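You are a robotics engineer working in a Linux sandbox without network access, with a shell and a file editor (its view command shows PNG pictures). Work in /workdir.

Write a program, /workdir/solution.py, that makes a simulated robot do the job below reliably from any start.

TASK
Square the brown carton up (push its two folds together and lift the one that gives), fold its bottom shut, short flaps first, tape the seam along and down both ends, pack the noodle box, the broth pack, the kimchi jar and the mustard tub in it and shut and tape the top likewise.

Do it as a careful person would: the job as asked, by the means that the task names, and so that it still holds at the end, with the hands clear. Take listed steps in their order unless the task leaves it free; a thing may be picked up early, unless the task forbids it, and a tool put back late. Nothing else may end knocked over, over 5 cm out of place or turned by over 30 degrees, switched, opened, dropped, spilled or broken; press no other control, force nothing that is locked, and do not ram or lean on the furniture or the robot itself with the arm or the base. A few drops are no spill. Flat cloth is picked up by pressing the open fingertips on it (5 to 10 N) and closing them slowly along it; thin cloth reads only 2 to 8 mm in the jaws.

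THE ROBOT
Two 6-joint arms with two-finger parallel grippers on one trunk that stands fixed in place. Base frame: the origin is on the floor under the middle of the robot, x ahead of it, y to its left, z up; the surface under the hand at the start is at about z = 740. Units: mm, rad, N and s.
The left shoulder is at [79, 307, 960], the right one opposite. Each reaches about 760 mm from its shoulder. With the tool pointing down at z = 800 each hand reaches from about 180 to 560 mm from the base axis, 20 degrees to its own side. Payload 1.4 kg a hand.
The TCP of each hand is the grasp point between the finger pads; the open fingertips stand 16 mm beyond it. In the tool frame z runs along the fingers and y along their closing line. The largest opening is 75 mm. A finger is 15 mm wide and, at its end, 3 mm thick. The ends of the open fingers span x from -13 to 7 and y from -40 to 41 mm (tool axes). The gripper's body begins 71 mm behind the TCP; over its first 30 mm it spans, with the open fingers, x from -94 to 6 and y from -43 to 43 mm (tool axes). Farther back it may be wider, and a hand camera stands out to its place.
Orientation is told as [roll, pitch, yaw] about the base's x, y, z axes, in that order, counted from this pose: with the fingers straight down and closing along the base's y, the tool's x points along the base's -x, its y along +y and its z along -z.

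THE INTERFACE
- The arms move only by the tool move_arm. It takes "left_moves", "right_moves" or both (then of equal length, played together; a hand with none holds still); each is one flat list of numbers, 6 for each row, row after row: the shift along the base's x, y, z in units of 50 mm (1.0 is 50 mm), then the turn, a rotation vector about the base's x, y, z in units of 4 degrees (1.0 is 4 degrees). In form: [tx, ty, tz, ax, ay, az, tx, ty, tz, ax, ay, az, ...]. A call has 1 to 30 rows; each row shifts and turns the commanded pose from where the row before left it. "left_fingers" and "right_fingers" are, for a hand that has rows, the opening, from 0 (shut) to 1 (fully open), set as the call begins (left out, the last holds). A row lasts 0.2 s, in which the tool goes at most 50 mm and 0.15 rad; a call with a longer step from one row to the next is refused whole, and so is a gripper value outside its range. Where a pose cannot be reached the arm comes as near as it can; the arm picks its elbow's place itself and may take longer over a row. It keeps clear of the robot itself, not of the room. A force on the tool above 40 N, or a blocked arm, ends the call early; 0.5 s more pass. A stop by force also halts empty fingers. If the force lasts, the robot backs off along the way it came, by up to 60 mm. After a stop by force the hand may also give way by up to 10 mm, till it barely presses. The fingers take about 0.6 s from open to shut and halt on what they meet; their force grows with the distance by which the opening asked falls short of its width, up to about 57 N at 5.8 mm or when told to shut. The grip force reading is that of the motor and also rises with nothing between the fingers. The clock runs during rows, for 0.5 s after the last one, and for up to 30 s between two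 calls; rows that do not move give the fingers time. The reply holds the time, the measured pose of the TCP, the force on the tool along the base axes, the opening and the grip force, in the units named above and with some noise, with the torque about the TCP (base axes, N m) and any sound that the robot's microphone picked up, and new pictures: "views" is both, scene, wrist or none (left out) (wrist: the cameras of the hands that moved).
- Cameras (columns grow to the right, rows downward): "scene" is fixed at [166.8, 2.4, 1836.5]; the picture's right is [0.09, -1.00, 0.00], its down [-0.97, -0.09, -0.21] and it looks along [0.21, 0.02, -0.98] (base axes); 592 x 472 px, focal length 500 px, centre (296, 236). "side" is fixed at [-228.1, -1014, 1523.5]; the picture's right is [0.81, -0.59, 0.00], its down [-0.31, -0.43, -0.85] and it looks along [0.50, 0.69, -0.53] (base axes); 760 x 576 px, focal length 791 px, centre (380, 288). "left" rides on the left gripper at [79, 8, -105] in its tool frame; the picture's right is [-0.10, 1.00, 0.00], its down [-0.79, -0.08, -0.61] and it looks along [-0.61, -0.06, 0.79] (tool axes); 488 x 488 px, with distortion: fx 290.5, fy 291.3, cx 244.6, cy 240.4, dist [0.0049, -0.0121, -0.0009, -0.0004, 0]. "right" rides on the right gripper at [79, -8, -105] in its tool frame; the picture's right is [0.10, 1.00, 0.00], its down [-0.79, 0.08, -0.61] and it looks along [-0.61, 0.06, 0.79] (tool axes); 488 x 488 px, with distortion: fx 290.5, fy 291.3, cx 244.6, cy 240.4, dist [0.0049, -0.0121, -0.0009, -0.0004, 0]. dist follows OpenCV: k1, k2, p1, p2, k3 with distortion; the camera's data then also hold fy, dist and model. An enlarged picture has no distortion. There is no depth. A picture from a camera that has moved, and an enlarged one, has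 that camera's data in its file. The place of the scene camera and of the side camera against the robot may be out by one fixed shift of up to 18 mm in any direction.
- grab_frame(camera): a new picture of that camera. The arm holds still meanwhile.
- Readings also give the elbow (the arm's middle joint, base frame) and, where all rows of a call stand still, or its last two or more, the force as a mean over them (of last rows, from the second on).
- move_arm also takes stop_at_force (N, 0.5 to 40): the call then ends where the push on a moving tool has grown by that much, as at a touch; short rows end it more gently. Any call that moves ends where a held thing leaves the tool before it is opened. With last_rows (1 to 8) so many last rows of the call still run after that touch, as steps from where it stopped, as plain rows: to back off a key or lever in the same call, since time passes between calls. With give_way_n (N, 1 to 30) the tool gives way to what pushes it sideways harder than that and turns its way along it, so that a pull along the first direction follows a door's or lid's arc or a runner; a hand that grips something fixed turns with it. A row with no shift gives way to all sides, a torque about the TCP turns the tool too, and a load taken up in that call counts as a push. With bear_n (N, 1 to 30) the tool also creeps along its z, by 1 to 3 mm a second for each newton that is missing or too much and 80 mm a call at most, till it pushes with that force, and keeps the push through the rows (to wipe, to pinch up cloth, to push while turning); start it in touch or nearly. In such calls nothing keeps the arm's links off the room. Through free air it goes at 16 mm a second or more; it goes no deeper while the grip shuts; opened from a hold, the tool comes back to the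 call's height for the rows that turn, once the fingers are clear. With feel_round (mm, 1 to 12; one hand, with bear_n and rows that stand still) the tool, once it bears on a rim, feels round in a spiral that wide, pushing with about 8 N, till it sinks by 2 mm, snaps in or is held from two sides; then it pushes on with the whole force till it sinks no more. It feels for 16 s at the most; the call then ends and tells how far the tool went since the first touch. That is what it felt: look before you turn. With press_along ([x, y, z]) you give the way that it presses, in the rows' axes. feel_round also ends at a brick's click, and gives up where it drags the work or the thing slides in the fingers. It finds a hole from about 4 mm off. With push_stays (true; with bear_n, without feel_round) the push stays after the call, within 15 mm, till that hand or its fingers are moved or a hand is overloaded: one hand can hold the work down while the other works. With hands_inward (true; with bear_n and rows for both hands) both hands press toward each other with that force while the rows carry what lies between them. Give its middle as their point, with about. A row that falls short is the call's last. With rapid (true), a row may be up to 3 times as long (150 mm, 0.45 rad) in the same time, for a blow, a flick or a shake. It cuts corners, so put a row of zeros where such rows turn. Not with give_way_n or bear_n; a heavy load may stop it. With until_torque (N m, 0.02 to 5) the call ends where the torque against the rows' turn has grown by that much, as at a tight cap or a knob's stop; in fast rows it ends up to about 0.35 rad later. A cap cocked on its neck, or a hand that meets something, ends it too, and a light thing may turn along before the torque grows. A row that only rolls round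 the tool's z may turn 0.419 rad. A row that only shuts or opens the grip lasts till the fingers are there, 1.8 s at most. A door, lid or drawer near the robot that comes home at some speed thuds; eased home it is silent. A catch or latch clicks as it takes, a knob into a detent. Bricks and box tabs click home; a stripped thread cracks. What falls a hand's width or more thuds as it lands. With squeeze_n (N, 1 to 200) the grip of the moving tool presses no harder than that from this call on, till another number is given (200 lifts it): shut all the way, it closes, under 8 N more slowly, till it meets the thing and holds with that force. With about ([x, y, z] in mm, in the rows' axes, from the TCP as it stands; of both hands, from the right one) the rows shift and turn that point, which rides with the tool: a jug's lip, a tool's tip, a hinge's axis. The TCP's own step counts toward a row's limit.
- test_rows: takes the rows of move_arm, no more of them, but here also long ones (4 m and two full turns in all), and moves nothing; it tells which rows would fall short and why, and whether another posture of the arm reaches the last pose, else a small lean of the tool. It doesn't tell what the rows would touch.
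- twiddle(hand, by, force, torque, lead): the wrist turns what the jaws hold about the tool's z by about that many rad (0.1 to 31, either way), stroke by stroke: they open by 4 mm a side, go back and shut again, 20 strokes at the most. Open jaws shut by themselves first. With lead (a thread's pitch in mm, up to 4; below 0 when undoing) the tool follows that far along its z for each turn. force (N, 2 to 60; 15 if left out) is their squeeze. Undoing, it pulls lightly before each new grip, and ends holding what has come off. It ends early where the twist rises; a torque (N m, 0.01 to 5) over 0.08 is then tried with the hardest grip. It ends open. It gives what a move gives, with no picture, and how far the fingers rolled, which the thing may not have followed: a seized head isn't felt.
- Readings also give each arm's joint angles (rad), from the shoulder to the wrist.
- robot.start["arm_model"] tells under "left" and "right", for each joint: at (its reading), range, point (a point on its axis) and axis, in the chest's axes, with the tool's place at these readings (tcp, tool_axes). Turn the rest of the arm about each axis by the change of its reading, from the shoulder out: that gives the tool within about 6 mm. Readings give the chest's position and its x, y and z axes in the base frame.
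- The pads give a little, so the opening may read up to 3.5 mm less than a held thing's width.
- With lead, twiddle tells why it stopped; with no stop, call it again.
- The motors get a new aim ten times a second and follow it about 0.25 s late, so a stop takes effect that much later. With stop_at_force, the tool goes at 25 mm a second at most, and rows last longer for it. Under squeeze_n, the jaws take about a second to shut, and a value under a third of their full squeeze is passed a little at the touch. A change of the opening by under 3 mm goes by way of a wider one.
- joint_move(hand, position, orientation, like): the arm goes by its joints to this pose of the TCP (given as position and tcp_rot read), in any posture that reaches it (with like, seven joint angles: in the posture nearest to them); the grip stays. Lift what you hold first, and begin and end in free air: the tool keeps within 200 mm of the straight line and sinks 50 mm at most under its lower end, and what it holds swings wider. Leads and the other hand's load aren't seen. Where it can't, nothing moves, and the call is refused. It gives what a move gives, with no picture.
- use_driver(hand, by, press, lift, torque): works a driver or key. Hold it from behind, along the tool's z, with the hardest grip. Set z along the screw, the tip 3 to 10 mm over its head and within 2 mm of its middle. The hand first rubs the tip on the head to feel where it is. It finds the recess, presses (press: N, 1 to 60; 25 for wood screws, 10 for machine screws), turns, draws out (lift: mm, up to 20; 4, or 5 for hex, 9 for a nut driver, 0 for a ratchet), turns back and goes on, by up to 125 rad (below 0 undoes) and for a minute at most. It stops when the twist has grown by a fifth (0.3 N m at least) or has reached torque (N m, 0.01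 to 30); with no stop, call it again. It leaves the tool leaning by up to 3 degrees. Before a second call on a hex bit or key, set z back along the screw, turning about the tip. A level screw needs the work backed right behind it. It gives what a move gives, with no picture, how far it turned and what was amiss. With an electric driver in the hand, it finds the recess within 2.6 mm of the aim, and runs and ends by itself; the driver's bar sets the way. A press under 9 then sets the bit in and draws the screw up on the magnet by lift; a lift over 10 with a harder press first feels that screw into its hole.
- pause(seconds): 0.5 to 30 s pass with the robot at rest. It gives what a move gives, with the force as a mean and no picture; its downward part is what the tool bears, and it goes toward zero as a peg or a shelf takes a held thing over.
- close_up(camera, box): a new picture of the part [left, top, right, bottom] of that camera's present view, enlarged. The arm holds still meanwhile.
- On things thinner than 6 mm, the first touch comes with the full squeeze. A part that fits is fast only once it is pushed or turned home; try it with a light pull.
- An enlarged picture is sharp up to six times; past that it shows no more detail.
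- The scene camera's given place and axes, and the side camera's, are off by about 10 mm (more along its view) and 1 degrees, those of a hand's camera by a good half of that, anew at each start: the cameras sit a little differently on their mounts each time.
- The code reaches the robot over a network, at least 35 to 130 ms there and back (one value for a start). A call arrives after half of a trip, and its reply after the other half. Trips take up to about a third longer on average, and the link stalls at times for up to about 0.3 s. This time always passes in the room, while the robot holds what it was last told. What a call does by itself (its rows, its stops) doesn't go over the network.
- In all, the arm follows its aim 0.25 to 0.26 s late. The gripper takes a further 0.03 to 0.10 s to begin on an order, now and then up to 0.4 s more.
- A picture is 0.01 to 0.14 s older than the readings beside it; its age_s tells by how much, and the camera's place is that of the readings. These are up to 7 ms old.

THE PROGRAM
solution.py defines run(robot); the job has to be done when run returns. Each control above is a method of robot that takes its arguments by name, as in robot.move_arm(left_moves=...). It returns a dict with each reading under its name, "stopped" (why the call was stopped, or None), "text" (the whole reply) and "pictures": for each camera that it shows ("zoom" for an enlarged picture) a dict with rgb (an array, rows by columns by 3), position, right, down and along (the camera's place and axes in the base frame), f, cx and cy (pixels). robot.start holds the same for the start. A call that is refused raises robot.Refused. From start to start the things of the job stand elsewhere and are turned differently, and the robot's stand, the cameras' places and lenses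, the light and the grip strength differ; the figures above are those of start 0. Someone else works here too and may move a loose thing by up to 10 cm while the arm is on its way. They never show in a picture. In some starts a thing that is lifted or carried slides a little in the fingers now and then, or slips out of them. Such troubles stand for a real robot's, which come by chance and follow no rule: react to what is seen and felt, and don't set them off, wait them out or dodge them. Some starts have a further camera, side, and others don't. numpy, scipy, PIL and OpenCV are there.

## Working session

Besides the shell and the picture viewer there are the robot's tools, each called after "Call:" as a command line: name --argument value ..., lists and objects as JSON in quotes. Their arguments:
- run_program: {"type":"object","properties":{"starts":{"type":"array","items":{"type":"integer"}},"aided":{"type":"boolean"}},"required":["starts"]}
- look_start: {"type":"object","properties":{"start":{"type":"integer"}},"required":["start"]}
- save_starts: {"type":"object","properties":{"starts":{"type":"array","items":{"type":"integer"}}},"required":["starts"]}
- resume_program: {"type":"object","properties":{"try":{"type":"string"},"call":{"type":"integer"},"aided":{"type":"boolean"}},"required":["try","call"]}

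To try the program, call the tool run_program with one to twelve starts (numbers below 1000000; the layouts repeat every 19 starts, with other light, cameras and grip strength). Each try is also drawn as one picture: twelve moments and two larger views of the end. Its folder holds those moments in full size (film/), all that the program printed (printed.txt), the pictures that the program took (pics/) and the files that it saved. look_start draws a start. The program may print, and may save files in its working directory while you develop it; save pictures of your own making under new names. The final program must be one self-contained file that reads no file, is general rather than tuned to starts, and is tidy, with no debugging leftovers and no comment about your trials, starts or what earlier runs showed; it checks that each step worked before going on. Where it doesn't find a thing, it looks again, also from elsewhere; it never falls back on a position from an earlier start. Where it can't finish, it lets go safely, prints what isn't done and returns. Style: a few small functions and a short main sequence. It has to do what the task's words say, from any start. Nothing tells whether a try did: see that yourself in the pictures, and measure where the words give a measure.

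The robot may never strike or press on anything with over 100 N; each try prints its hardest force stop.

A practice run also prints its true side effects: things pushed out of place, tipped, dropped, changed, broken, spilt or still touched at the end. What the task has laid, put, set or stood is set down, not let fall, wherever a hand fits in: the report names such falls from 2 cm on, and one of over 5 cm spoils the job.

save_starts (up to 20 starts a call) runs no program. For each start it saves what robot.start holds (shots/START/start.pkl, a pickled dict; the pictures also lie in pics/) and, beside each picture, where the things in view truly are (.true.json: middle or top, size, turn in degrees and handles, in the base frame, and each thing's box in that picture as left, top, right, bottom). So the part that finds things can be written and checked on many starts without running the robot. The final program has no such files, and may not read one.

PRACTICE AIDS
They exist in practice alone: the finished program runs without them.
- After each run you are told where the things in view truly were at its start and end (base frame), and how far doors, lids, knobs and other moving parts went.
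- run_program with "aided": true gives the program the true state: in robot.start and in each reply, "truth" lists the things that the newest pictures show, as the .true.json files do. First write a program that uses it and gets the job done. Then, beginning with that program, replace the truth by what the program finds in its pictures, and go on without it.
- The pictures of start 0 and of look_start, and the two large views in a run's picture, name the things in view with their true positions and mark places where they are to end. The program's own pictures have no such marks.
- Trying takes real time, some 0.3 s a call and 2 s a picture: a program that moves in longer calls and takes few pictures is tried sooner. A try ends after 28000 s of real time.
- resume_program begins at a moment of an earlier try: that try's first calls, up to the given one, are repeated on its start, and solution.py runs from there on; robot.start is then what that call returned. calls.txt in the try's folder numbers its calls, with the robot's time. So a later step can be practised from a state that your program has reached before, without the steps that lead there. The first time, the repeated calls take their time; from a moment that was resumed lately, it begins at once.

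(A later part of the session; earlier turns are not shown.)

View /workdir/view/a.png

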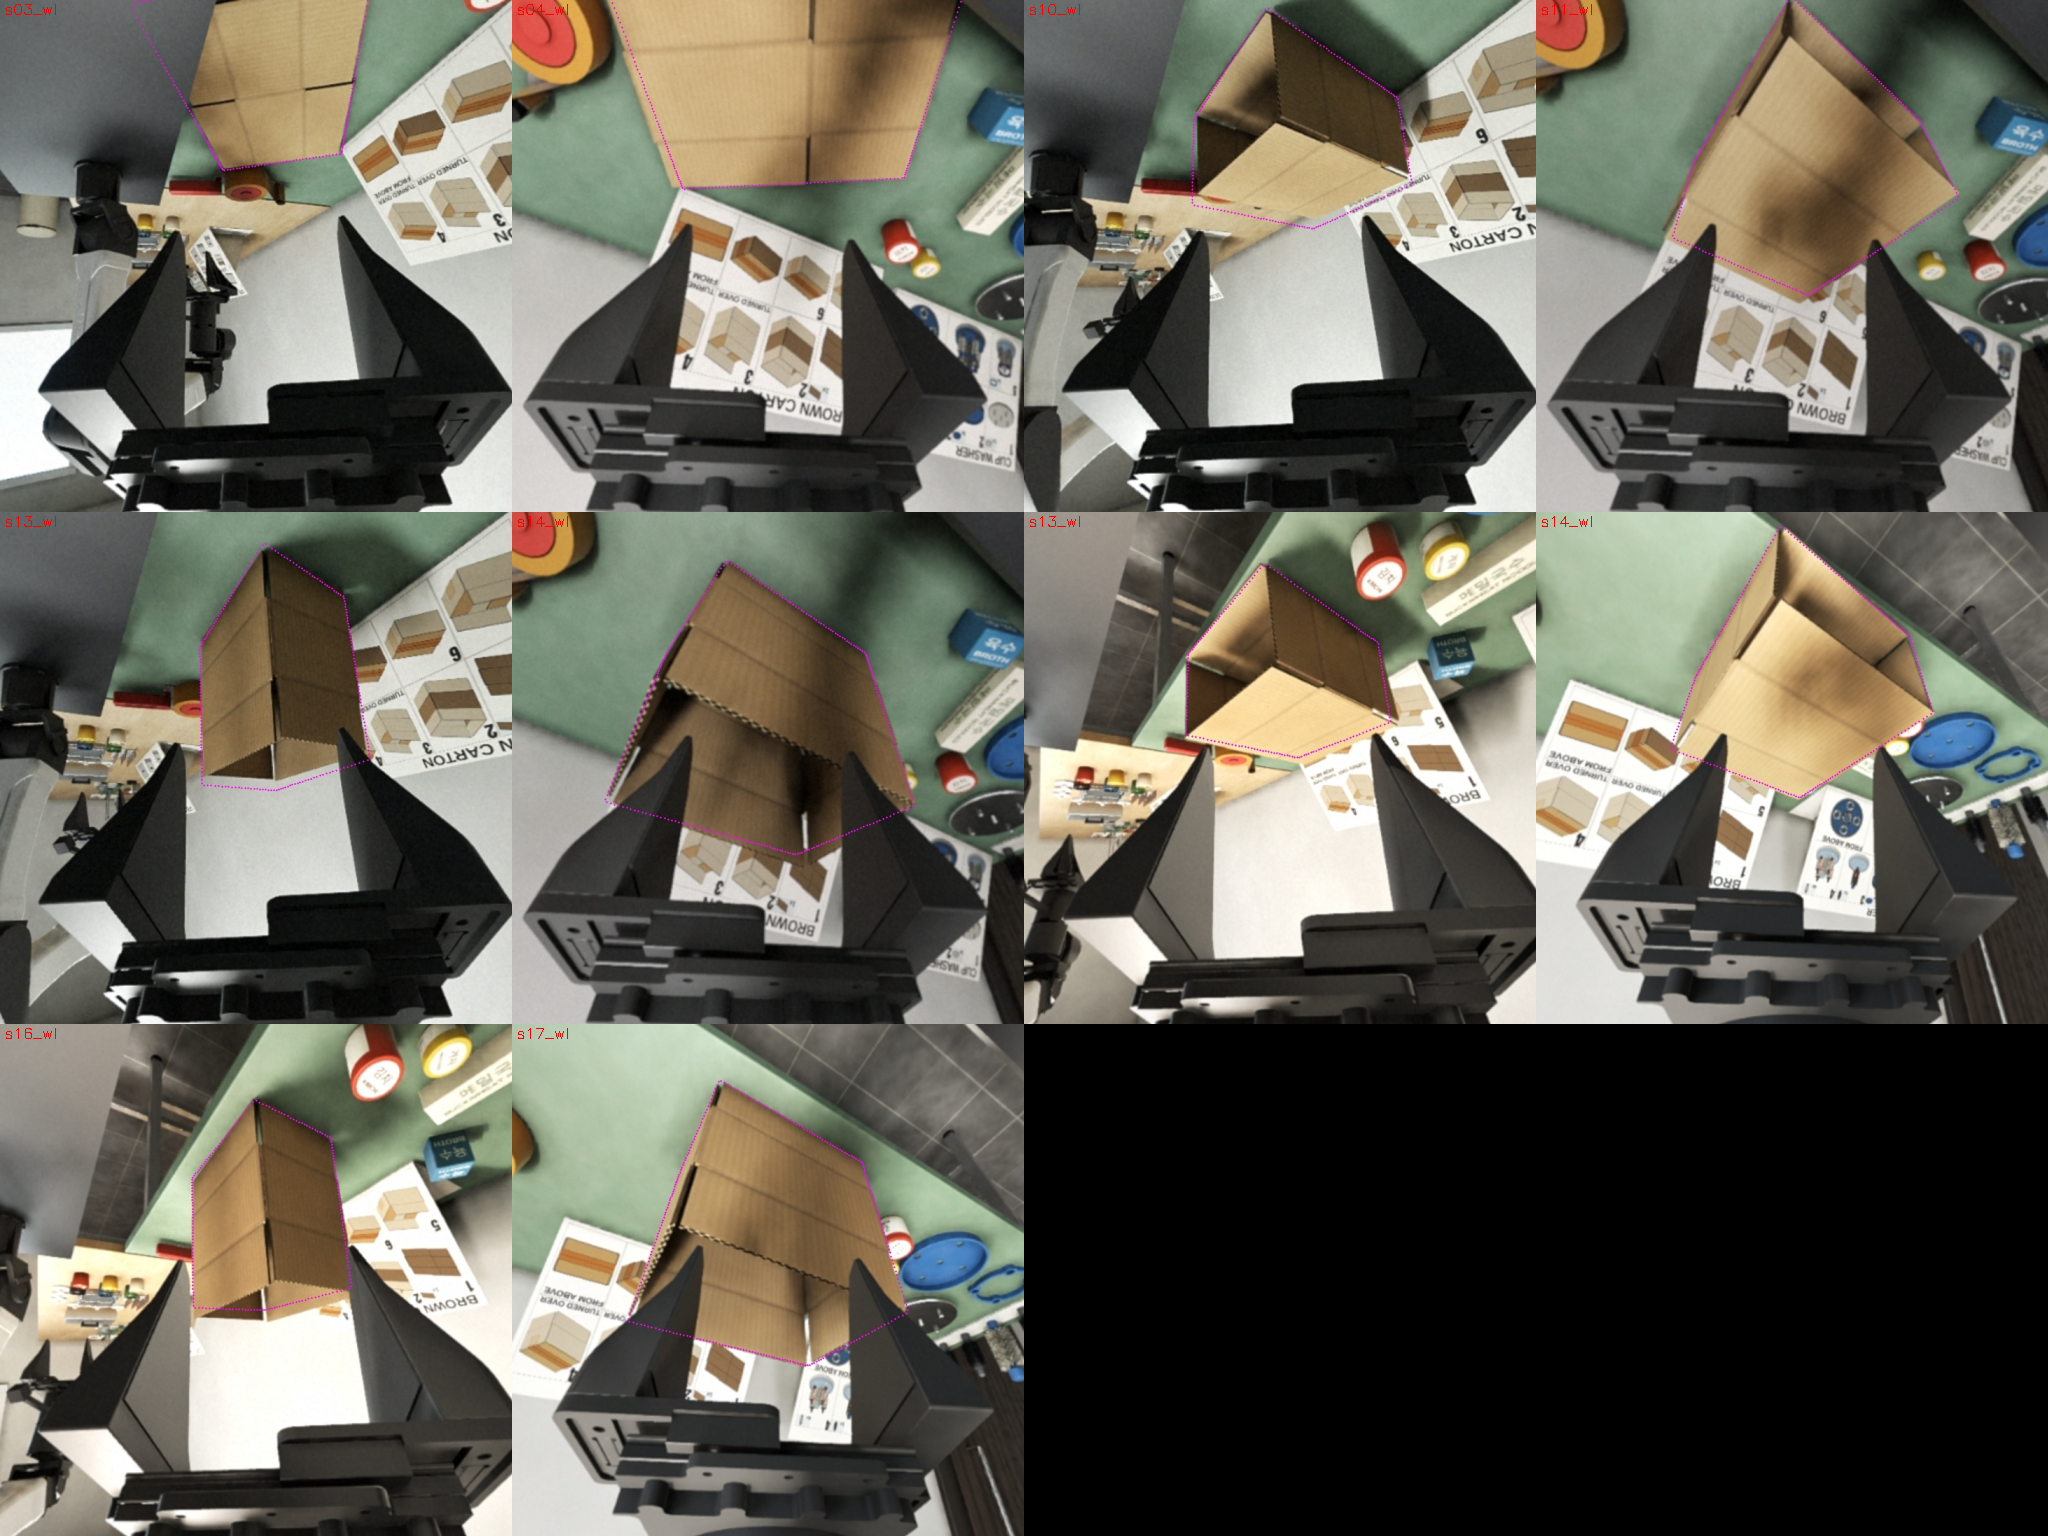

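Call:
run_program --starts '[95,96,97,98,99,100,101,102,103,104,105,106]'

```text
start 95: the program ran to its end; ended at 1126 s after 478 calls; force stops 0; side effects: none; picture: runs/084_start95/film.png
truly, at the start (base frame, mm): brown carton middle [448.0, -195.0, 742.0], turned -107.0 degrees; noodle box middle [392.0, 62.0, 757.0], turned -1.0 degrees; brown carton inside top [400.0, -180.0, 818.0], turned -107.0 degrees; broth pack middle [307.0, -72.0, 772.0], turned 24.0 degrees; kimchi jar middle [460.0, -22.0, 770.0], turned -100.0 degrees; mustard tub middle [569.0, -18.0, 760.0], turned 170.0 degrees; brown carton back bottom flap middle [314.0, -310.0, 751.0], turned to 0.0 degrees (shut 90.0, open 0.0); brown carton back wall middle [403.0, -338.0, 751.0], turned to 178.0 degrees (shut 90.0, open 0.0); tie ring middle [358.0, 385.0, 746.0], turned -45.0 degrees; brown carton front bottom flap middle [358.0, -167.0, 742.0], turned to 0.0 degrees (shut 90.0, open 0.0); brown carton back top flap middle [493.0, -366.0, 751.0], turned to 0.0 degrees (shut 90.0, open 0.0); brown carton left bottom flap middle [372.0, -135.0, 748.0], turned to 0.0 degrees (shut 90.0, open 0.0); brown carton left wall middle [458.0, -162.0, 748.0], turned to 2.0 degrees (shut 90.0, open 0.0); brown carton front top flap middle [537.0, -223.0, 742.0], turned to 0.0 degrees (shut 90.0, open 0.0); splash pan middle [375.0, 210.0, 749.0], turned -78.0 degrees; brown carton left top flap middle [544.0, -188.0, 748.0], turned to 0.0 degrees (shut 90.0, open 0.0)
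truly, at the end (base frame, mm): brown carton middle [481.0, -158.0, 797.0], turned -91.0 degrees; noodle box middle [427.0, -159.0, 764.0], turned -95.0 degrees; brown carton inside top [404.0, -156.0, 748.0], turned -91.0 degrees; broth pack middle [381.0, -156.0, 777.0], turned 85.0 degrees; kimchi jar middle [436.0, -175.0, 807.0], turned -90.0 degrees; mustard tub middle [439.0, 122.0, 760.0], turned -160.0 degrees; tie ring middle [358.0, 385.0, 746.0], turned -45.0 degrees; brown carton right top flap middle [402.0, -271.0, 887.0], turned to -0.0 degrees (shut 90.0, open 0.0); red tape gun middle [460.0, -568.0, 769.0], turned 32.0 degrees; brown carton right wall middle [402.0, -271.0, 797.0], turned to 87.4 degrees (shut 90.0, open 0.0); brown carton back top flap middle [326.0, -161.0, 891.0], turned to -1.1 degrees (shut 90.0, open 0.0); brown carton back wall middle [327.0, -161.0, 797.0], turned to 92.6 degrees (shut 90.0, open 0.0)
truly, parts that move: brown carton back bottom flap turns from 90 (shut) to 0 (open) degrees: 0 at the start, -31.3 to 90.7 on the way, 90 at the end; brown carton back wall turns from 90 (shut) to 0 (open) degrees: 178 at the start, 45 to 178 on the way, 92.6 at the end; brown carton front bottom flap turns from 90 (shut) to 0 (open) degrees: 0 at the start, 0 to 90.6 on the way, 90 at the end; brown carton back top flap turns from 90 (shut) to 0 (open) degrees: 0 at the start, -1.5 to 3.5 on the way, -1.1 at the end; brown carton left bottom flap turns from 90 (shut) to 0 (open) degrees: 0 at the start, 0 to 161.4 on the way, 89.7 at the end; brown carton left wall turns from 90 (shut) to 0 (open) degrees: 2 at the start, 2 to 135.1 on the way, 87.4 at the end; brown carton front top flap turns from 90 (shut) to 0 (open) degrees: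 0 at the start, -30.4 to 8.8 on the way, -4.7 at the end; brown carton left top flap turns from 90 (shut) to 0 (open) degrees: 0 at the start, -0.8 to 0 on the way, -0.7 at the end
Mishap: the kimchi jar is not where it was
Mishap: the fingers missed the kimchi jar
Mishap: the fingers missed the kimchi jar
Mishap: the fingers missed the kimchi jar
Mishap: the fingers missed the kimchi jar
Mishap: the fingers missed the kimchi jar
Mishap: the fingers missed the kimchi jar
Mishap: the fingers missed the kimchi jar
Mishap: the fingers missed the kimchi jar
Stopped, as it failed 8 times. Not done: pack the kimchi jar, pack the mustard tub, fold the short top flaps, fold the long top flaps, tape the top, put the tape gun back.

start 96: the program ran to its end; ended at 1223 s after 562 calls; force stops 0; side effects: none; picture: runs/084_start96/film.png
truly, at the start (base frame, mm): brown carton middle [354.0, -78.0, 742.0], turned -73.0 degrees; noodle box middle [334.0, 205.0, 757.0], turned 17.0 degrees; brown carton inside top [307.0, -93.0, 818.0], turned -73.0 degrees; broth pack middle [284.0, 83.0, 772.0], turned -2.0 degrees; kimchi jar middle [368.0, 98.0, 770.0], turned 83.0 degrees; mustard tub middle [506.0, 127.0, 760.0], turned 123.0 degrees; brown carton front bottom flap middle [265.0, -107.0, 742.0], turned to 0.0 degrees (shut 90.0, open 0.0); brown carton left bottom flap middle [258.0, -72.0, 748.0], turned to 0.0 degrees (shut 90.0, open 0.0); brown carton left wall middle [344.0, -45.0, 748.0], turned to 2.0 degrees (shut 90.0, open 0.0); brown carton back bottom flap middle [310.0, -250.0, 751.0], turned to 0.0 degrees (shut 90.0, open 0.0); brown carton back wall middle [399.0, -221.0, 751.0], turned to 178.0 degrees (shut 90.0,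 open 0.0); brown carton right bottom flap middle [324.0, -282.0, 744.0], turned to -0.0 degrees (shut 90.0, open 0.0); brown carton right wall middle [410.0, -255.0, 744.0], turned to 2.0 degrees (shut 90.0, open 0.0); brown carton left top flap middle [430.0, -18.0, 748.0], turned to 0.0 degrees (shut 90.0, open 0.0); brown carton front top flap middle [444.0, -50.0, 742.0], turned to 0.0 degrees (shut 90.0, open 0.0); brown carton back top flap middle [489.0, -193.0, 751.0], turned to 0.0 degrees (shut 90.0, open 0.0)
truly, at the end (base frame, mm): brown carton middle [463.0, -98.0, 797.0], turned -40.0 degrees; noodle box middle [425.0, -140.0, 764.0], turned -39.0 degrees; brown carton inside top [414.0, -156.0, 748.0], turned -40.0 degrees; broth pack middle [391.0, -192.0, 775.0], turned 145.0 degrees; kimchi jar middle [431.0, -142.0, 811.0], turned 64.0 degrees; mustard tub middle [399.0, -186.0, 827.0], turned -12.0 degrees; tie ring middle [308.0, 535.0, 746.0], turned -45.0 degrees; splash pan middle [325.0, 360.0, 749.0], turned -78.0 degrees; pickled radish pot middle [205.0, -795.0, 763.0], turned -90.0 degrees; kimchi pot middle [115.0, -795.0, 763.0], turned -90.0 degrees; red tape gun middle [441.0, -433.0, 769.0], turned -3.0 degrees; bean sprout pot middle [295.0, -795.0, 763.0], turned -90.0 degrees; brown carton back wall middle [370.0, -219.0, 797.0], turned to 92.6 degrees (shut 90.0, open 0.0); cup washer foot middle [485.0, 485.0, 759.0], turned -90.0 degrees; brown carton back top flap middle [394.0, -190.0, 853.0], turned to 90.2 degrees (shut 90.0, open 0.0); seaweed pot middle [205.0, -885.0, 763.0], turned -90.0 degrees
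truly, parts that move: brown carton front bottom flap turns from 90 (shut) to 0 (open) degrees: 0 at the start, 0 to 90.5 on the way, 90.1 at the end; brown carton left bottom flap turns from 90 (shut) to 0 (open) degrees: 0 at the start, 0 to 161.5 on the way, 89.7 at the end; brown carton left wall turns from 90 (shut) to 0 (open) degrees: 2 at the start, 2 to 135 on the way, 87.4 at the end; brown carton back bottom flap turns from 90 (shut) to 0 (open) degrees: 0 at the start, -33.7 to 90.7 on the way, 90 at the end; brown carton back wall turns from 90 (shut) to 0 (open) degrees: 178 at the start, 45 to 178 on the way, 92.6 at the end; brown carton right bottom flap turns from 90 (shut) to 0 (open) degrees: -0 at the start, -0 to 160.3 on the way, 89.7 at the end; brown carton right wall turns from 90 (shut) to 0 (open) degrees: 2 at the start, 2 to 135 on the way, 87.4 at the end; brown carton left top flap turns from 90 (shut) to 0 (open) degrees: 0 at the start, -0.5 to 152.5 on the way, 92.1 at the end
Mishap: stopped in row 12 (right hand): the held thing left the tool; the commanded pose is now the measured one

start 97: the program ran to its end; ended at 1368 s after 627 calls; force stops 0; side effects: none; picture: runs/084_start97/film.png
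truly, at the start (base frame, mm): brown carton middle [384.0, -237.0, 742.0], turned -85.0 degrees; noodle box middle [444.0, 47.0, 757.0], turned 0.0 degrees; brown carton inside top [335.0, -241.0, 818.0], turned -85.0 degrees; broth pack middle [268.0, -35.0, 772.0], turned -41.0 degrees; kimchi jar middle [452.0, -50.0, 770.0], turned -175.0 degrees; mustard tub middle [586.0, 57.0, 760.0], turned -150.0 degrees; tie ring middle [308.0, 385.0, 746.0], turned -45.0 degrees; brown carton front bottom flap middle [291.0, -244.0, 742.0], turned to 0.0 degrees (shut 90.0, open 0.0); brown carton left bottom flap middle [292.0, -209.0, 748.0], turned to 0.0 degrees (shut 90.0, open 0.0); brown carton left wall middle [381.0, -202.0, 748.0], turned to 2.0 degrees (shut 90.0, open 0.0); brown carton back bottom flap middle [303.0, -394.0, 751.0], turned to 0.0 degrees (shut 90.0, open 0.0); brown carton back wall middle [397.0, -386.0, 751.0], turned to 178.0 degrees (shut 90.0, open 0.0); brown carton left top flap middle [471.0, -194.0, 748.0], turned to 0.0 degrees (shut 90.0, open 0.0); brown carton front top flap middle [478.0, -229.0, 742.0], turned to 0.0 degrees (shut 90.0, open 0.0); splash pan middle [325.0, 210.0, 749.0], turned -78.0 degrees; cup washer foot middle [485.0, 335.0, 759.0], turned -90.0 degrees
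truly, at the end (base frame, mm): brown carton middle [447.0, -106.0, 797.0], turned -36.0 degrees; noodle box middle [412.0, -144.0, 764.0], turned 146.0 degrees; brown carton inside top [402.0, -168.0, 748.0], turned -36.0 degrees; broth pack middle [374.0, -203.0, 775.0], turned -34.0 degrees; kimchi jar middle [417.0, -153.0, 811.0], turned -32.0 degrees; mustard tub middle [378.0, -202.0, 827.0], turned 125.0 degrees; tie ring middle [308.0, 385.0, 746.0], turned -45.0 degrees; red tape gun middle [466.0, -576.0, 769.0], turned 2.0 degrees; brown carton back wall middle [362.0, -234.0, 797.0], turned to 92.6 degrees (shut 90.0, open 0.0); brown carton back top flap middle [384.0, -203.0, 853.0], turned to 90.2 degrees (shut 90.0, open 0.0)
truly, parts that move: brown carton front bottom flap turns from 90 (shut) to 0 (open) degrees: 0 at the start, 0 to 90.4 on the way, 90 at the end; brown carton left bottom flap turns from 90 (shut) to 0 (open) degrees: 0 at the start, 0 to 153.6 on the way, 89.7 at the end; brown carton left wall turns from 90 (shut) to 0 (open) degrees: 2 at the start, 2 to 135 on the way, 87.4 at the end; brown carton back bottom flap turns from 90 (shut) to 0 (open) degrees: 0 at the start, -31.7 to 90.5 on the way, 90 at the end; brown carton back wall turns from 90 (shut) to 0 (open) degrees: 178 at the start, 45 to 178 on the way, 92.6 at the end; brown carton left top flap turns from 90 (shut) to 0 (open) degrees: 0 at the start, -1.5 to 152.3 on the way, 91.7 at the end; brown carton front top flap turns from 90 (shut) to 0 (open) degrees: 0 at the start, -27.2 to 90.4 on the way, 90.4 at the end; brown carton back top flap turns from 90 (shut) to 0 (open) degrees: 0 at the start, -0.9 to 90.3 on the way, 90.2 at the end
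Mishap: stopped in row 7 (right hand): the held thing left the tool; the commanded pose is now the measured one
Mishap: stopped in row 7 (left hand): the held thing left the tool; the commanded pose is now the measured one
Mishap: stopped in row 10 (right hand): the held thing left the tool; the commanded pose is now the measured one

start 98: the program ran to its end; ended at 1073 s after 503 calls; force stops 0; side effects: none; picture: runs/084_start98/film.png
truly, at the start (base frame, mm): brown carton middle [322.0, -197.0, 742.0], turned -68.0 degrees; noodle box middle [338.0, -7.0, 757.0], turned 1.0 degrees; brown carton inside top [276.0, -215.0, 818.0], turned -68.0 degrees; broth pack middle [545.0, 107.0, 772.0], turned -138.0 degrees; kimchi jar middle [426.0, 92.0, 770.0], turned 67.0 degrees; mustard tub middle [522.0, 223.0, 760.0], turned -3.0 degrees; tie ring middle [308.0, 435.0, 746.0], turned -45.0 degrees; splash pan middle [325.0, 260.0, 749.0], turned -78.0 degrees; cup washer foot middle [485.0, 385.0, 759.0], turned -90.0 degrees; brown carton front bottom flap middle [235.0, -232.0, 742.0], turned to 0.0 degrees (shut 90.0, open 0.0); brown carton left bottom flap middle [226.0, -198.0, 748.0], turned to 0.0 degrees (shut 90.0, open 0.0); brown carton back bottom flap middle [292.0, -371.0, 751.0], turned to 0.0 degrees (shut 90.0, open 0.0); brown carton left wall middle [309.0, -164.0, 748.0], turned to 2.0 degrees (shut 90.0, open 0.0); brown carton back wall middle [379.0, -336.0, 751.0], turned to 178.0 degrees (shut 90.0, open 0.0); brown carton front top flap middle [409.0, -162.0, 742.0], turned to 0.0 degrees (shut 90.0, open 0.0); brown carton left top flap middle [392.0, -130.0, 748.0], turned to 0.0 degrees (shut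 90.0, open 0.0)
truly, at the end (base frame, mm): brown carton middle [460.0, -105.0, 797.0], turned -42.0 degrees; noodle box middle [425.0, -146.0, 764.0], turned 134.0 degrees; brown carton inside top [409.0, -162.0, 748.0], turned -42.0 degrees; broth pack middle [380.0, -198.0, 775.0], turned 136.0 degrees; kimchi jar middle [422.0, -148.0, 811.0], turned 46.0 degrees; mustard tub middle [384.0, -190.0, 827.0], turned -113.0 degrees; tie ring middle [308.0, 435.0, 746.0], turned -45.0 degrees; red tape gun middle [386.0, -526.0, 769.0], turned 6.0 degrees; brown carton back wall middle [363.0, -224.0, 797.0], turned to 92.6 degrees (shut 90.0, open 0.0); splash pan middle [325.0, 260.0, 749.0], turned -78.0 degrees; brown carton back top flap middle [388.0, -195.0, 853.0], turned to 90.2 degrees (shut 90.0, open 0.0); cup washer foot middle [485.0, 385.0, 759.0], turned -90.0 degrees
truly, parts that move: brown carton front bottom flap turns from 90 (shut) to 0 (open) degrees: 0 at the start, 0 to 90.5 on the way, 90 at the end; brown carton left bottom flap turns from 90 (shut) to 0 (open) degrees: 0 at the start, 0 to 161.6 on the way, 89.7 at the end; brown carton back bottom flap turns from 90 (shut) to 0 (open) degrees: 0 at the start, -34.9 to 90.5 on the way, 90 at the end; brown carton left wall turns from 90 (shut) to 0 (open) degrees: 2 at the start, 2 to 135 on the way, 87.4 at the end; brown carton back wall turns from 90 (shut) to 0 (open) degrees: 178 at the start, 45 to 178 on the way, 92.6 at the end; brown carton front top flap turns from 90 (shut) to 0 (open) degrees: 0 at the start, -33.5 to 90.4 on the way, 90.4 at the end; brown carton left top flap turns from 90 (shut) to 0 (open) degrees: 0 at the start, -1.5 to 152.5 on the way, 92 at the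 end; brown carton back top flap turns from 90 (shut) to 0 (open) degrees: 0 at the start, -1.5 to 90.5 on the way, 90.2 at the end
Mishap: the kimchi jar is not where it was

start 99: the program ran to its end; ended at 1024 s after 484 calls; force stops 0; side effects: none; picture: runs/084_start99/film.png
truly, at the start (base frame, mm): noodle box middle [443.0, 39.0, 757.0], turned 176.0 degrees; brown carton inside top [366.0, -161.0, 818.0], turned -103.0 degrees; broth pack middle [626.0, 5.0, 772.0], turned 102.0 degrees; kimchi jar middle [528.0, 176.0, 770.0], turned 160.0 degrees; mustard tub middle [299.0, 38.0, 760.0], turned 73.0 degrees; tie ring middle [358.0, 435.0, 746.0], turned -45.0 degrees; brown carton back bottom flap middle [290.0, -298.0, 751.0], turned to 0.0 degrees (shut 90.0, open 0.0); brown carton back wall middle [382.0, -318.0, 751.0], turned to 178.0 degrees (shut 90.0, open 0.0); brown carton front bottom flap middle [323.0, -152.0, 742.0], turned to 0.0 degrees (shut 90.0, open 0.0); brown carton left bottom flap middle [335.0, -118.0, 748.0], turned to 0.0 degrees (shut 90.0, open 0.0); brown carton right bottom flap middle [286.0, -333.0, 744.0], turned to -0.0 degrees (shut 90.0, open 0.0); splash pan middle [375.0, 260.0, 749.0], turned -78.0 degrees; brown carton left wall middle [422.0, -138.0, 748.0], turned to 2.0 degrees (shut 90.0, open 0.0); brown carton right wall middle [374.0, -353.0, 744.0], turned to 2.0 degrees (shut 90.0, open 0.0); brown carton back top flap middle [473.0, -339.0, 751.0], turned to 0.0 degrees (shut 90.0, open 0.0); brown carton front top flap middle [506.0, -193.0, 742.0], turned to 0.0 degrees (shut 90.0, open 0.0)
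truly, at the end (base frame, mm): brown carton middle [455.0, -110.0, 797.0], turned -39.0 degrees; noodle box middle [422.0, -147.0, 764.0], turned -39.0 degrees; brown carton inside top [407.0, -169.0, 748.0], turned -39.0 degrees; broth pack middle [384.0, -200.0, 775.0], turned 142.0 degrees; kimchi jar middle [421.0, -150.0, 811.0], turned 141.0 degrees; mustard tub middle [387.0, -194.0, 827.0], turned 123.0 degrees; tie ring middle [358.0, 435.0, 746.0], turned -45.0 degrees; red tape gun middle [438.0, -547.0, 769.0], turned 7.0 degrees; brown carton back wall middle [363.0, -232.0, 797.0], turned to 92.6 degrees (shut 90.0, open 0.0); brown carton back top flap middle [387.0, -203.0, 853.0], turned to 90.2 degrees (shut 90.0, open 0.0); splash pan middle [375.0, 260.0, 749.0], turned -78.0 degrees; kimchi pot middle [165.0, -895.0, 763.0], turned -90.0 degrees
truly, parts that move: brown carton back bottom flap turns from 90 (shut) to 0 (open) degrees: 0 at the start, -32.8 to 90.5 on the way, 90 at the end; brown carton back wall turns from 90 (shut) to 0 (open) degrees: 178 at the start, 45 to 178 on the way, 92.6 at the end; brown carton front bottom flap turns from 90 (shut) to 0 (open) degrees: 0 at the start, -1.5 to 90.4 on the way, 90 at the end; brown carton left bottom flap turns from 90 (shut) to 0 (open) degrees: 0 at the start, 0 to 156.5 on the way, 89.7 at the end; brown carton right bottom flap turns from 90 (shut) to 0 (open) degrees: -0 at the start, -0 to 157.5 on the way, 89.7 at the end; brown carton left wall turns from 90 (shut) to 0 (open) degrees: 2 at the start, 2 to 135 on the way, 87.4 at the end; brown carton right wall turns from 90 (shut) to 0 (open) degrees: 2 at the start, 2 to 135 on the way, 87.4 at the end; brown carton back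 top flap turns from 90 (shut) to 0 (open) degrees: 0 at the start, -0.5 to 90.4 on the way, 90.2 at the end

start 100: the program ran to its end; ended at 1129 s after 519 calls; force stops 0; side effects: none; picture: runs/084_start100/film.png
truly, at the start (base frame, mm): brown carton middle [441.0, -66.0, 742.0], turned -87.0 degrees; noodle box middle [378.0, 216.0, 757.0], turned -6.0 degrees; brown carton inside top [391.0, -69.0, 818.0], turned -87.0 degrees; broth pack middle [317.0, 135.0, 772.0], turned -85.0 degrees; kimchi jar middle [607.0, 116.0, 770.0], turned 74.0 degrees; mustard tub middle [513.0, 119.0, 760.0], turned 41.0 degrees; brown carton left bottom flap middle [349.0, -35.0, 748.0], turned to 0.0 degrees (shut 90.0, open 0.0); brown carton front bottom flap middle [347.0, -70.0, 742.0], turned to 0.0 degrees (shut 90.0, open 0.0); brown carton left wall middle [439.0, -31.0, 748.0], turned to 2.0 degrees (shut 90.0, open 0.0); brown carton back bottom flap middle [354.0, -220.0, 751.0], turned to 0.0 degrees (shut 90.0, open 0.0); brown carton left top flap middle [529.0, -27.0, 748.0], turned to 0.0 degrees (shut 90.0, open 0.0); brown carton right bottom flap middle [359.0, -255.0, 744.0], turned to -0.0 degrees (shut 90.0, open 0.0); splash pan middle [375.0, 360.0, 749.0], turned -78.0 degrees; brown carton back wall middle [448.0, -216.0, 751.0], turned to 178.0 degrees (shut 90.0, open 0.0); brown carton front top flap middle [535.0, -62.0, 742.0], turned to 0.0 degrees (shut 90.0, open 0.0); brown carton right wall middle [449.0, -251.0, 744.0], turned to 2.0 degrees (shut 90.0, open 0.0)
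truly, at the end (base frame, mm): brown carton middle [448.0, -106.0, 797.0], turned -35.0 degrees; noodle box middle [408.0, -145.0, 764.0], turned -37.0 degrees; brown carton inside top [404.0, -169.0, 748.0], turned -35.0 degrees; broth pack middle [380.0, -194.0, 775.0], turned 146.0 degrees; kimchi jar middle [417.0, -147.0, 811.0], turned 59.0 degrees; mustard tub middle [384.0, -196.0, 827.0], turned -24.0 degrees; tie ring middle [358.0, 535.0, 746.0], turned -45.0 degrees; kimchi pot middle [165.0, -795.0, 763.0], turned -90.0 degrees; pickled radish pot middle [255.0, -795.0, 763.0], turned -90.0 degrees; red tape gun middle [436.0, -444.0, 769.0], turned 4.0 degrees; splash pan middle [375.0, 360.0, 749.0], turned -78.0 degrees; bean sprout pot middle [345.0, -795.0, 763.0], turned -90.0 degrees; brown carton back wall middle [358.0, -230.0, 797.0], turned to 89.3 degrees (shut 90.0, open 0.0); brown carton back top flap middle [380.0, -199.0, 853.0], turned to 90.4 degrees (shut 90.0, open 0.0); black bean pot middle [165.0, -885.0, 763.0], turned -90.0 degrees; seaweed pot middle [255.0, -885.0, 763.0], turned -90.0 degrees
truly, parts that move: brown carton left bottom flap turns from 90 (shut) to 0 (open) degrees: 0 at the start, 0 to 149.9 on the way, 89.7 at the end; brown carton front bottom flap turns from 90 (shut) to 0 (open) degrees: 0 at the start, 0 to 90.6 on the way, 90 at the end; brown carton left wall turns from 90 (shut) to 0 (open) degrees: 2 at the start, 2 to 135 on the way, 90.7 at the end; brown carton back bottom flap turns from 90 (shut) to 0 (open) degrees: 0 at the start, -35.4 to 90.8 on the way, 90 at the end; brown carton left top flap turns from 90 (shut) to 0 (open) degrees: 0 at the start, -0.5 to 152.2 on the way, 95.3 at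 the end; brown carton right bottom flap turns from 90 (shut) to 0 (open) degrees: -0 at the start, -0 to 159 on the way, 89.7 at the end; brown carton back wall turns from 90 (shut) to 0 (open) degrees: 178 at the start, 45 to 178 on the way, 89.3 at the end; brown carton front top flap turns from 90 (shut) to 0 (open) degrees: 0 at the start, -31.3 to 90.8 on the way, 90.7 at the end

start 101: the program ran to its end; ended at 949 s after 457 calls; force stops 0; side effects: none; picture: runs/084_start101/film.png
truly, at the start (base frame, mm): brown carton middle [396.0, -35.0, 742.0], turned -90.0 degrees; noodle box middle [411.0, 259.0, 757.0], turned -8.0 degrees; brown carton inside top [346.0, -35.0, 818.0], turned -90.0 degrees; broth pack middle [429.0, 158.0, 772.0], turned -113.0 degrees; kimchi jar middle [604.0, 205.0, 770.0], turned -64.0 degrees; mustard tub middle [568.0, 332.0, 760.0], turned -113.0 degrees; brown carton left bottom flap middle [306.0, 0.0, 748.0], turned to 0.0 degrees (shut 90.0, open 0.0); brown carton front bottom flap middle [302.0, -35.0, 742.0], turned to 0.0 degrees (shut 90.0, open 0.0); brown carton left wall middle [396.0, 0.0, 748.0], turned to 2.0 degrees (shut 90.0, open 0.0); brown carton back bottom flap middle [301.0, -185.0, 751.0], turned to 0.0 degrees (shut 90.0, open 0.0); brown carton back wall middle [395.0, -185.0, 751.0], turned to 178.0 degrees (shut 90.0, open 0.0); brown carton right bottom flap middle [305.0, -220.0, 744.0], turned to -0.0 degrees (shut 90.0, open 0.0); brown carton left top flap middle [486.0, -1.0, 748.0], turned to 0.0 degrees (shut 90.0, open 0.0); brown carton right wall middle [395.0, -221.0, 744.0], turned to 2.0 degrees (shut 90.0, open 0.0); brown carton front top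 flap middle [490.0, -36.0, 742.0], turned to 0.0 degrees (shut 90.0, open 0.0); splash pan middle [375.0, 410.0, 749.0], turned -78.0 degrees
truly, at the end (base frame, mm): brown carton middle [486.0, -125.0, 797.0], turned -86.0 degrees; noodle box middle [435.0, -120.0, 764.0], turned 94.0 degrees; brown carton inside top [410.0, -130.0, 748.0], turned -86.0 degrees; broth pack middle [319.0, 92.0, 772.0], turned -101.0 degrees; kimchi jar middle [604.0, 205.0, 770.0], turned -64.0 degrees; mustard tub middle [568.0, 332.0, 760.0], turned -113.0 degrees; kimchi pot middle [165.0, -745.0, 763.0], turned -90.0 degrees; tie ring middle [358.0, 585.0, 746.0], turned -45.0 degrees; pickled radish pot middle [255.0, -745.0, 763.0], turned -90.0 degrees; splash pan middle [375.0, 410.0, 749.0], turned -78.0 degrees; bean sprout pot middle [345.0, -745.0, 763.0], turned -90.0 degrees; brown carton right top flap middle [417.0, -239.0, 887.0], turned to -0.0 degrees (shut 90.0, open 0.0); black bean pot middle [165.0, -835.0, 763.0], turned -90.0 degrees; seaweed pot middle [255.0, -835.0, 763.0], turned -90.0 degrees; brown carton right wall middle [417.0, -239.0, 797.0], turned to 91.8 degrees (shut 90.0, open 0.0); spinach pot middle [345.0, -835.0, 763.0], turned -90.0 degrees
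truly, parts that move: brown carton left bottom flap turns from 90 (shut) to 0 (open) degrees: 0 at the start, 0 to 152.3 on the way, 89.9 at the end; brown carton front bottom flap turns from 90 (shut) to 0 (open) degrees: 0 at the start, -1.5 to 90.5 on the way, 90.3 at the end; brown carton left wall turns from 90 (shut) to 0 (open) degrees: 2 at the start, 2 to 135 on the way, 91.8 at the end; brown carton back bottom flap turns from 90 (shut) to 0 (open) degrees: 0 at the start, -27.8 to 90.6 on the way, 90.2 at the end; brown carton back wall turns from 90 (shut) to 0 (open) degrees: 178 at the start, 45 to 178 on the way, 88.2 at the end; brown carton right bottom flap turns from 90 (shut) to 0 (open) degrees: -0 at the start, -0 to 158.1 on the way, 89.9 at the end; brown carton left top flap turns from 90 (shut) to 0 (open) degrees: 0 at the start, -1.5 to 0 on the way, -1.5 at the end; brown carton right wall turns from 90 (shut) to 0 (open) degrees: 2 at the start, 2 to 135 on the way, 91.8 at the end
Mishap: the fingers missed the broth pack
Mishap: the fingers missed the broth pack
Mishap: the fingers missed the broth pack
Mishap: the fingers missed the broth pack
Mishap: the fingers missed the broth pack
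Mishap: the fingers missed the broth pack
Mishap: the broth pack is not where it was
Mishap: the broth pack is not where it was
Stopped, as it failed 8 times. Not done: pack the broth pack, pack the kimchi jar, pack the mustard tub, fold the short top flaps, fold the long top flaps, tape the top, put the tape gun back.

start 102: the program ran to its end; ended at 582 s after 277 calls; force stops 0; side effects: none; picture: runs/084_start102/film.png
truly, at the start (base frame, mm): brown carton middle [450.0, -175.0, 742.0], turned -90.0 degrees; noodle box middle [385.0, 100.0, 757.0], turned -2.0 degrees; brown carton inside top [400.0, -175.0, 818.0], turned -90.0 degrees; broth pack middle [310.0, -22.0, 772.0], turned 151.0 degrees; kimchi jar middle [523.0, 57.0, 770.0], turned 16.0 degrees; mustard tub middle [563.0, 163.0, 760.0], turned 17.0 degrees; tie ring middle [358.0, 435.0, 746.0], turned -45.0 degrees; brown carton back bottom flap middle [356.0, -325.0, 751.0], turned to 0.0 degrees (shut 90.0, open 0.0); brown carton front bottom flap middle [356.0, -175.0, 742.0], turned to 0.0 degrees (shut 90.0, open 0.0); brown carton left bottom flap middle [360.0, -140.0, 748.0], turned to 0.0 degrees (shut 90.0, open 0.0); brown carton back wall middle [450.0, -325.0, 751.0], turned to 178.0 degrees (shut 90.0, open 0.0); brown carton left wall middle [450.0, -140.0, 748.0], turned to 2.0 degrees (shut 90.0, open 0.0); splash pan middle [375.0, 260.0, 749.0], turned -78.0 degrees; brown carton back top flap middle [544.0, -325.0, 751.0], turned to 0.0 degrees (shut 90.0, open 0.0); brown carton front top flap middle [544.0, -175.0, 742.0], turned to 0.0 degrees (shut 90.0, open 0.0); brown carton left top flap middle [540.0, -140.0, 748.0], turned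 to 0.0 degrees (shut 90.0, open 0.0)
truly, at the end (base frame, mm): brown carton middle [474.0, -160.0, 797.0], turned -89.0 degrees; noodle box middle [358.0, 8.0, 757.0], turned -2.0 degrees; brown carton inside top [397.0, -161.0, 748.0], turned -89.0 degrees; broth pack middle [521.0, 239.0, 772.0], turned 152.0 degrees; kimchi jar middle [487.0, 173.0, 770.0], turned 16.0 degrees; mustard tub middle [563.0, 163.0, 760.0], turned 17.0 degrees; tie ring middle [358.0, 435.0, 746.0], turned -45.0 degrees; brown carton right top flap middle [400.0, -277.0, 887.0], turned to -0.0 degrees (shut 90.0, open 0.0); brown carton right wall middle [400.0, -277.0, 797.0], turned to 87.4 degrees (shut 90.0, open 0.0); brown carton back top flap middle [321.0, -170.0, 891.0], turned to 1.1 degrees (shut 90.0, open 0.0); red tape gun middle [472.0, -543.0, 769.0], turned 40.0 degrees; splash pan middle [375.0, 260.0, 749.0], turned -78.0 degrees; brown carton back wall middle [321.0, -170.0, 797.0], turned to 92.6 degrees (shut 90.0, open 0.0); brown carton right bottom flap middle [397.0, -239.0, 749.0], turned to 95.4 degrees (shut 90.0, open 0.0)
truly, parts that move: brown carton back bottom flap turns from 90 (shut) to 0 (open) degrees: 0 at the start, -35 to 90.7 on the way, 90.3 at the end; brown carton front bottom flap turns from 90 (shut) to 0 (open) degrees: 0 at the start, -1.3 to 90.7 on the way, 90.3 at the end; brown carton left bottom flap turns from 90 (shut) to 0 (open) degrees: 0 at the start, 0 to 161.6 on the way, 95.6 at the end; brown carton back wall turns from 90 (shut) to 0 (open) degrees: 178 at the start, 45 to 178 on the way, 92.6 at the end; brown carton left wall turns from 90 (shut) to 0 (open) degrees: 2 at the start, 2 to 135.1 on the way,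 87.4 at the end; brown carton back top flap turns from 90 (shut) to 0 (open) degrees: 0 at the start, -0.6 to 3.5 on the way, 1.1 at the end; brown carton front top flap turns from 90 (shut) to 0 (open) degrees: 0 at the start, -36.3 to 5.5 on the way, -3.4 at the end; brown carton left top flap turns from 90 (shut) to 0 (open) degrees: 0 at the start, 0 to 0 on the way, 0 at the end
Mishap: the noodle box is not where it was
Mishap: there is no room to move the noodle box
Mishap: there is no room to move the noodle box
Mishap: there is no room to move the noodle box
Mishap: there is no room to move the noodle box
Mishap: there is no room to move the noodle box
Mishap: there is no room to move the noodle box
Mishap: there is no room to move the noodle box
Stopped, as it failed 8 times. Not done: pack the noodle box, pack the broth pack, pack the kimchi jar, pack the mustard tub, fold the short top flaps, fold the long top flaps, tape the top, put the tape gun back.

start 103: the program ran to its end; ended at 1087 s after 516 calls; force stops 0; side effects: none; picture: runs/084_start103/film.png
truly, at the start (base frame, mm): brown carton middle [305.0, -16.0, 742.0], turned -78.0 degrees; noodle box middle [541.0, 230.0, 757.0], turned -3.0 degrees; brown carton inside top [256.0, -26.0, 818.0], turned -78.0 degrees; broth pack middle [497.0, 374.0, 772.0], turned 140.0 degrees; kimchi jar middle [381.0, 232.0, 770.0], turned -80.0 degrees; mustard tub middle [249.0, 254.0, 760.0], turned 129.0 degrees; brown carton left wall middle [297.0, 19.0, 748.0], turned to 2.0 degrees (shut 90.0, open 0.0); brown carton left bottom flap middle [209.0, 0.0, 748.0], turned to 0.0 degrees (shut 90.0, open 0.0); brown carton front bottom flap middle [213.0, -35.0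, 742.0], turned to 0.0 degrees (shut 90.0, open 0.0); brown carton back wall middle [336.0, -162.0, 751.0], turned to 178.0 degrees (shut 90.0, open 0.0); brown carton back bottom flap middle [245.0, -182.0, 751.0], turned to 0.0 degrees (shut 90.0, open 0.0); brown carton left top flap middle [385.0, 38.0, 748.0], turned to 0.0 degrees (shut 90.0, open 0.0); brown carton front top flap middle [396.0, 4.0, 742.0], turned to 0.0 degrees (shut 90.0, open 0.0); brown carton right wall middle [344.0, -197.0, 744.0], turned to 2.0 degrees (shut 90.0, open 0.0); brown carton right bottom flap middle [256.0, -215.0, 744.0], turned to -0.0 degrees (shut 90.0, open 0.0); brown carton back top flap middle [428.0, -142.0, 751.0], turned to 0.0 degrees (shut 90.0, open 0.0)
truly, at the end (base frame, mm): brown carton middle [444.0, -23.0, 797.0], turned -33.0 degrees; noodle box middle [418.0, -68.0, 764.0], turned -35.0 degrees; brown carton inside top [403.0, -87.0, 748.0], turned -33.0 degrees; broth pack middle [380.0, -121.0, 777.0], turned -36.0 degrees; kimchi jar middle [418.0, -68.0, 811.0], turned -92.0 degrees; mustard tub middle [391.0, -124.0, 829.0], turned -135.0 degrees; tie ring middle [308.0, 585.0, 746.0], turned -45.0 degrees; splash pan middle [325.0, 410.0, 749.0], turned -78.0 degrees; pickled radish pot middle [205.0, -745.0, 763.0], turned -90.0 degrees; kimchi pot middle [115.0, -745.0, 763.0], turned -90.0 degrees; bean sprout pot middle [295.0, -745.0, 763.0], turned -90.0 degrees; red tape gun middle [409.0, -364.0, 769.0], turned 9.0 degrees; seaweed pot middle [205.0, -835.0, 763.0], turned -90.0 degrees; black bean pot middle [115.0, -835.0, 763.0], turned -90.0 degrees; cup washer foot middle [485.0, 535.0, 759.0], turned -90.0 degrees; spinach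 pot middle [295.0, -835.0, 763.0], turned -90.0 degrees
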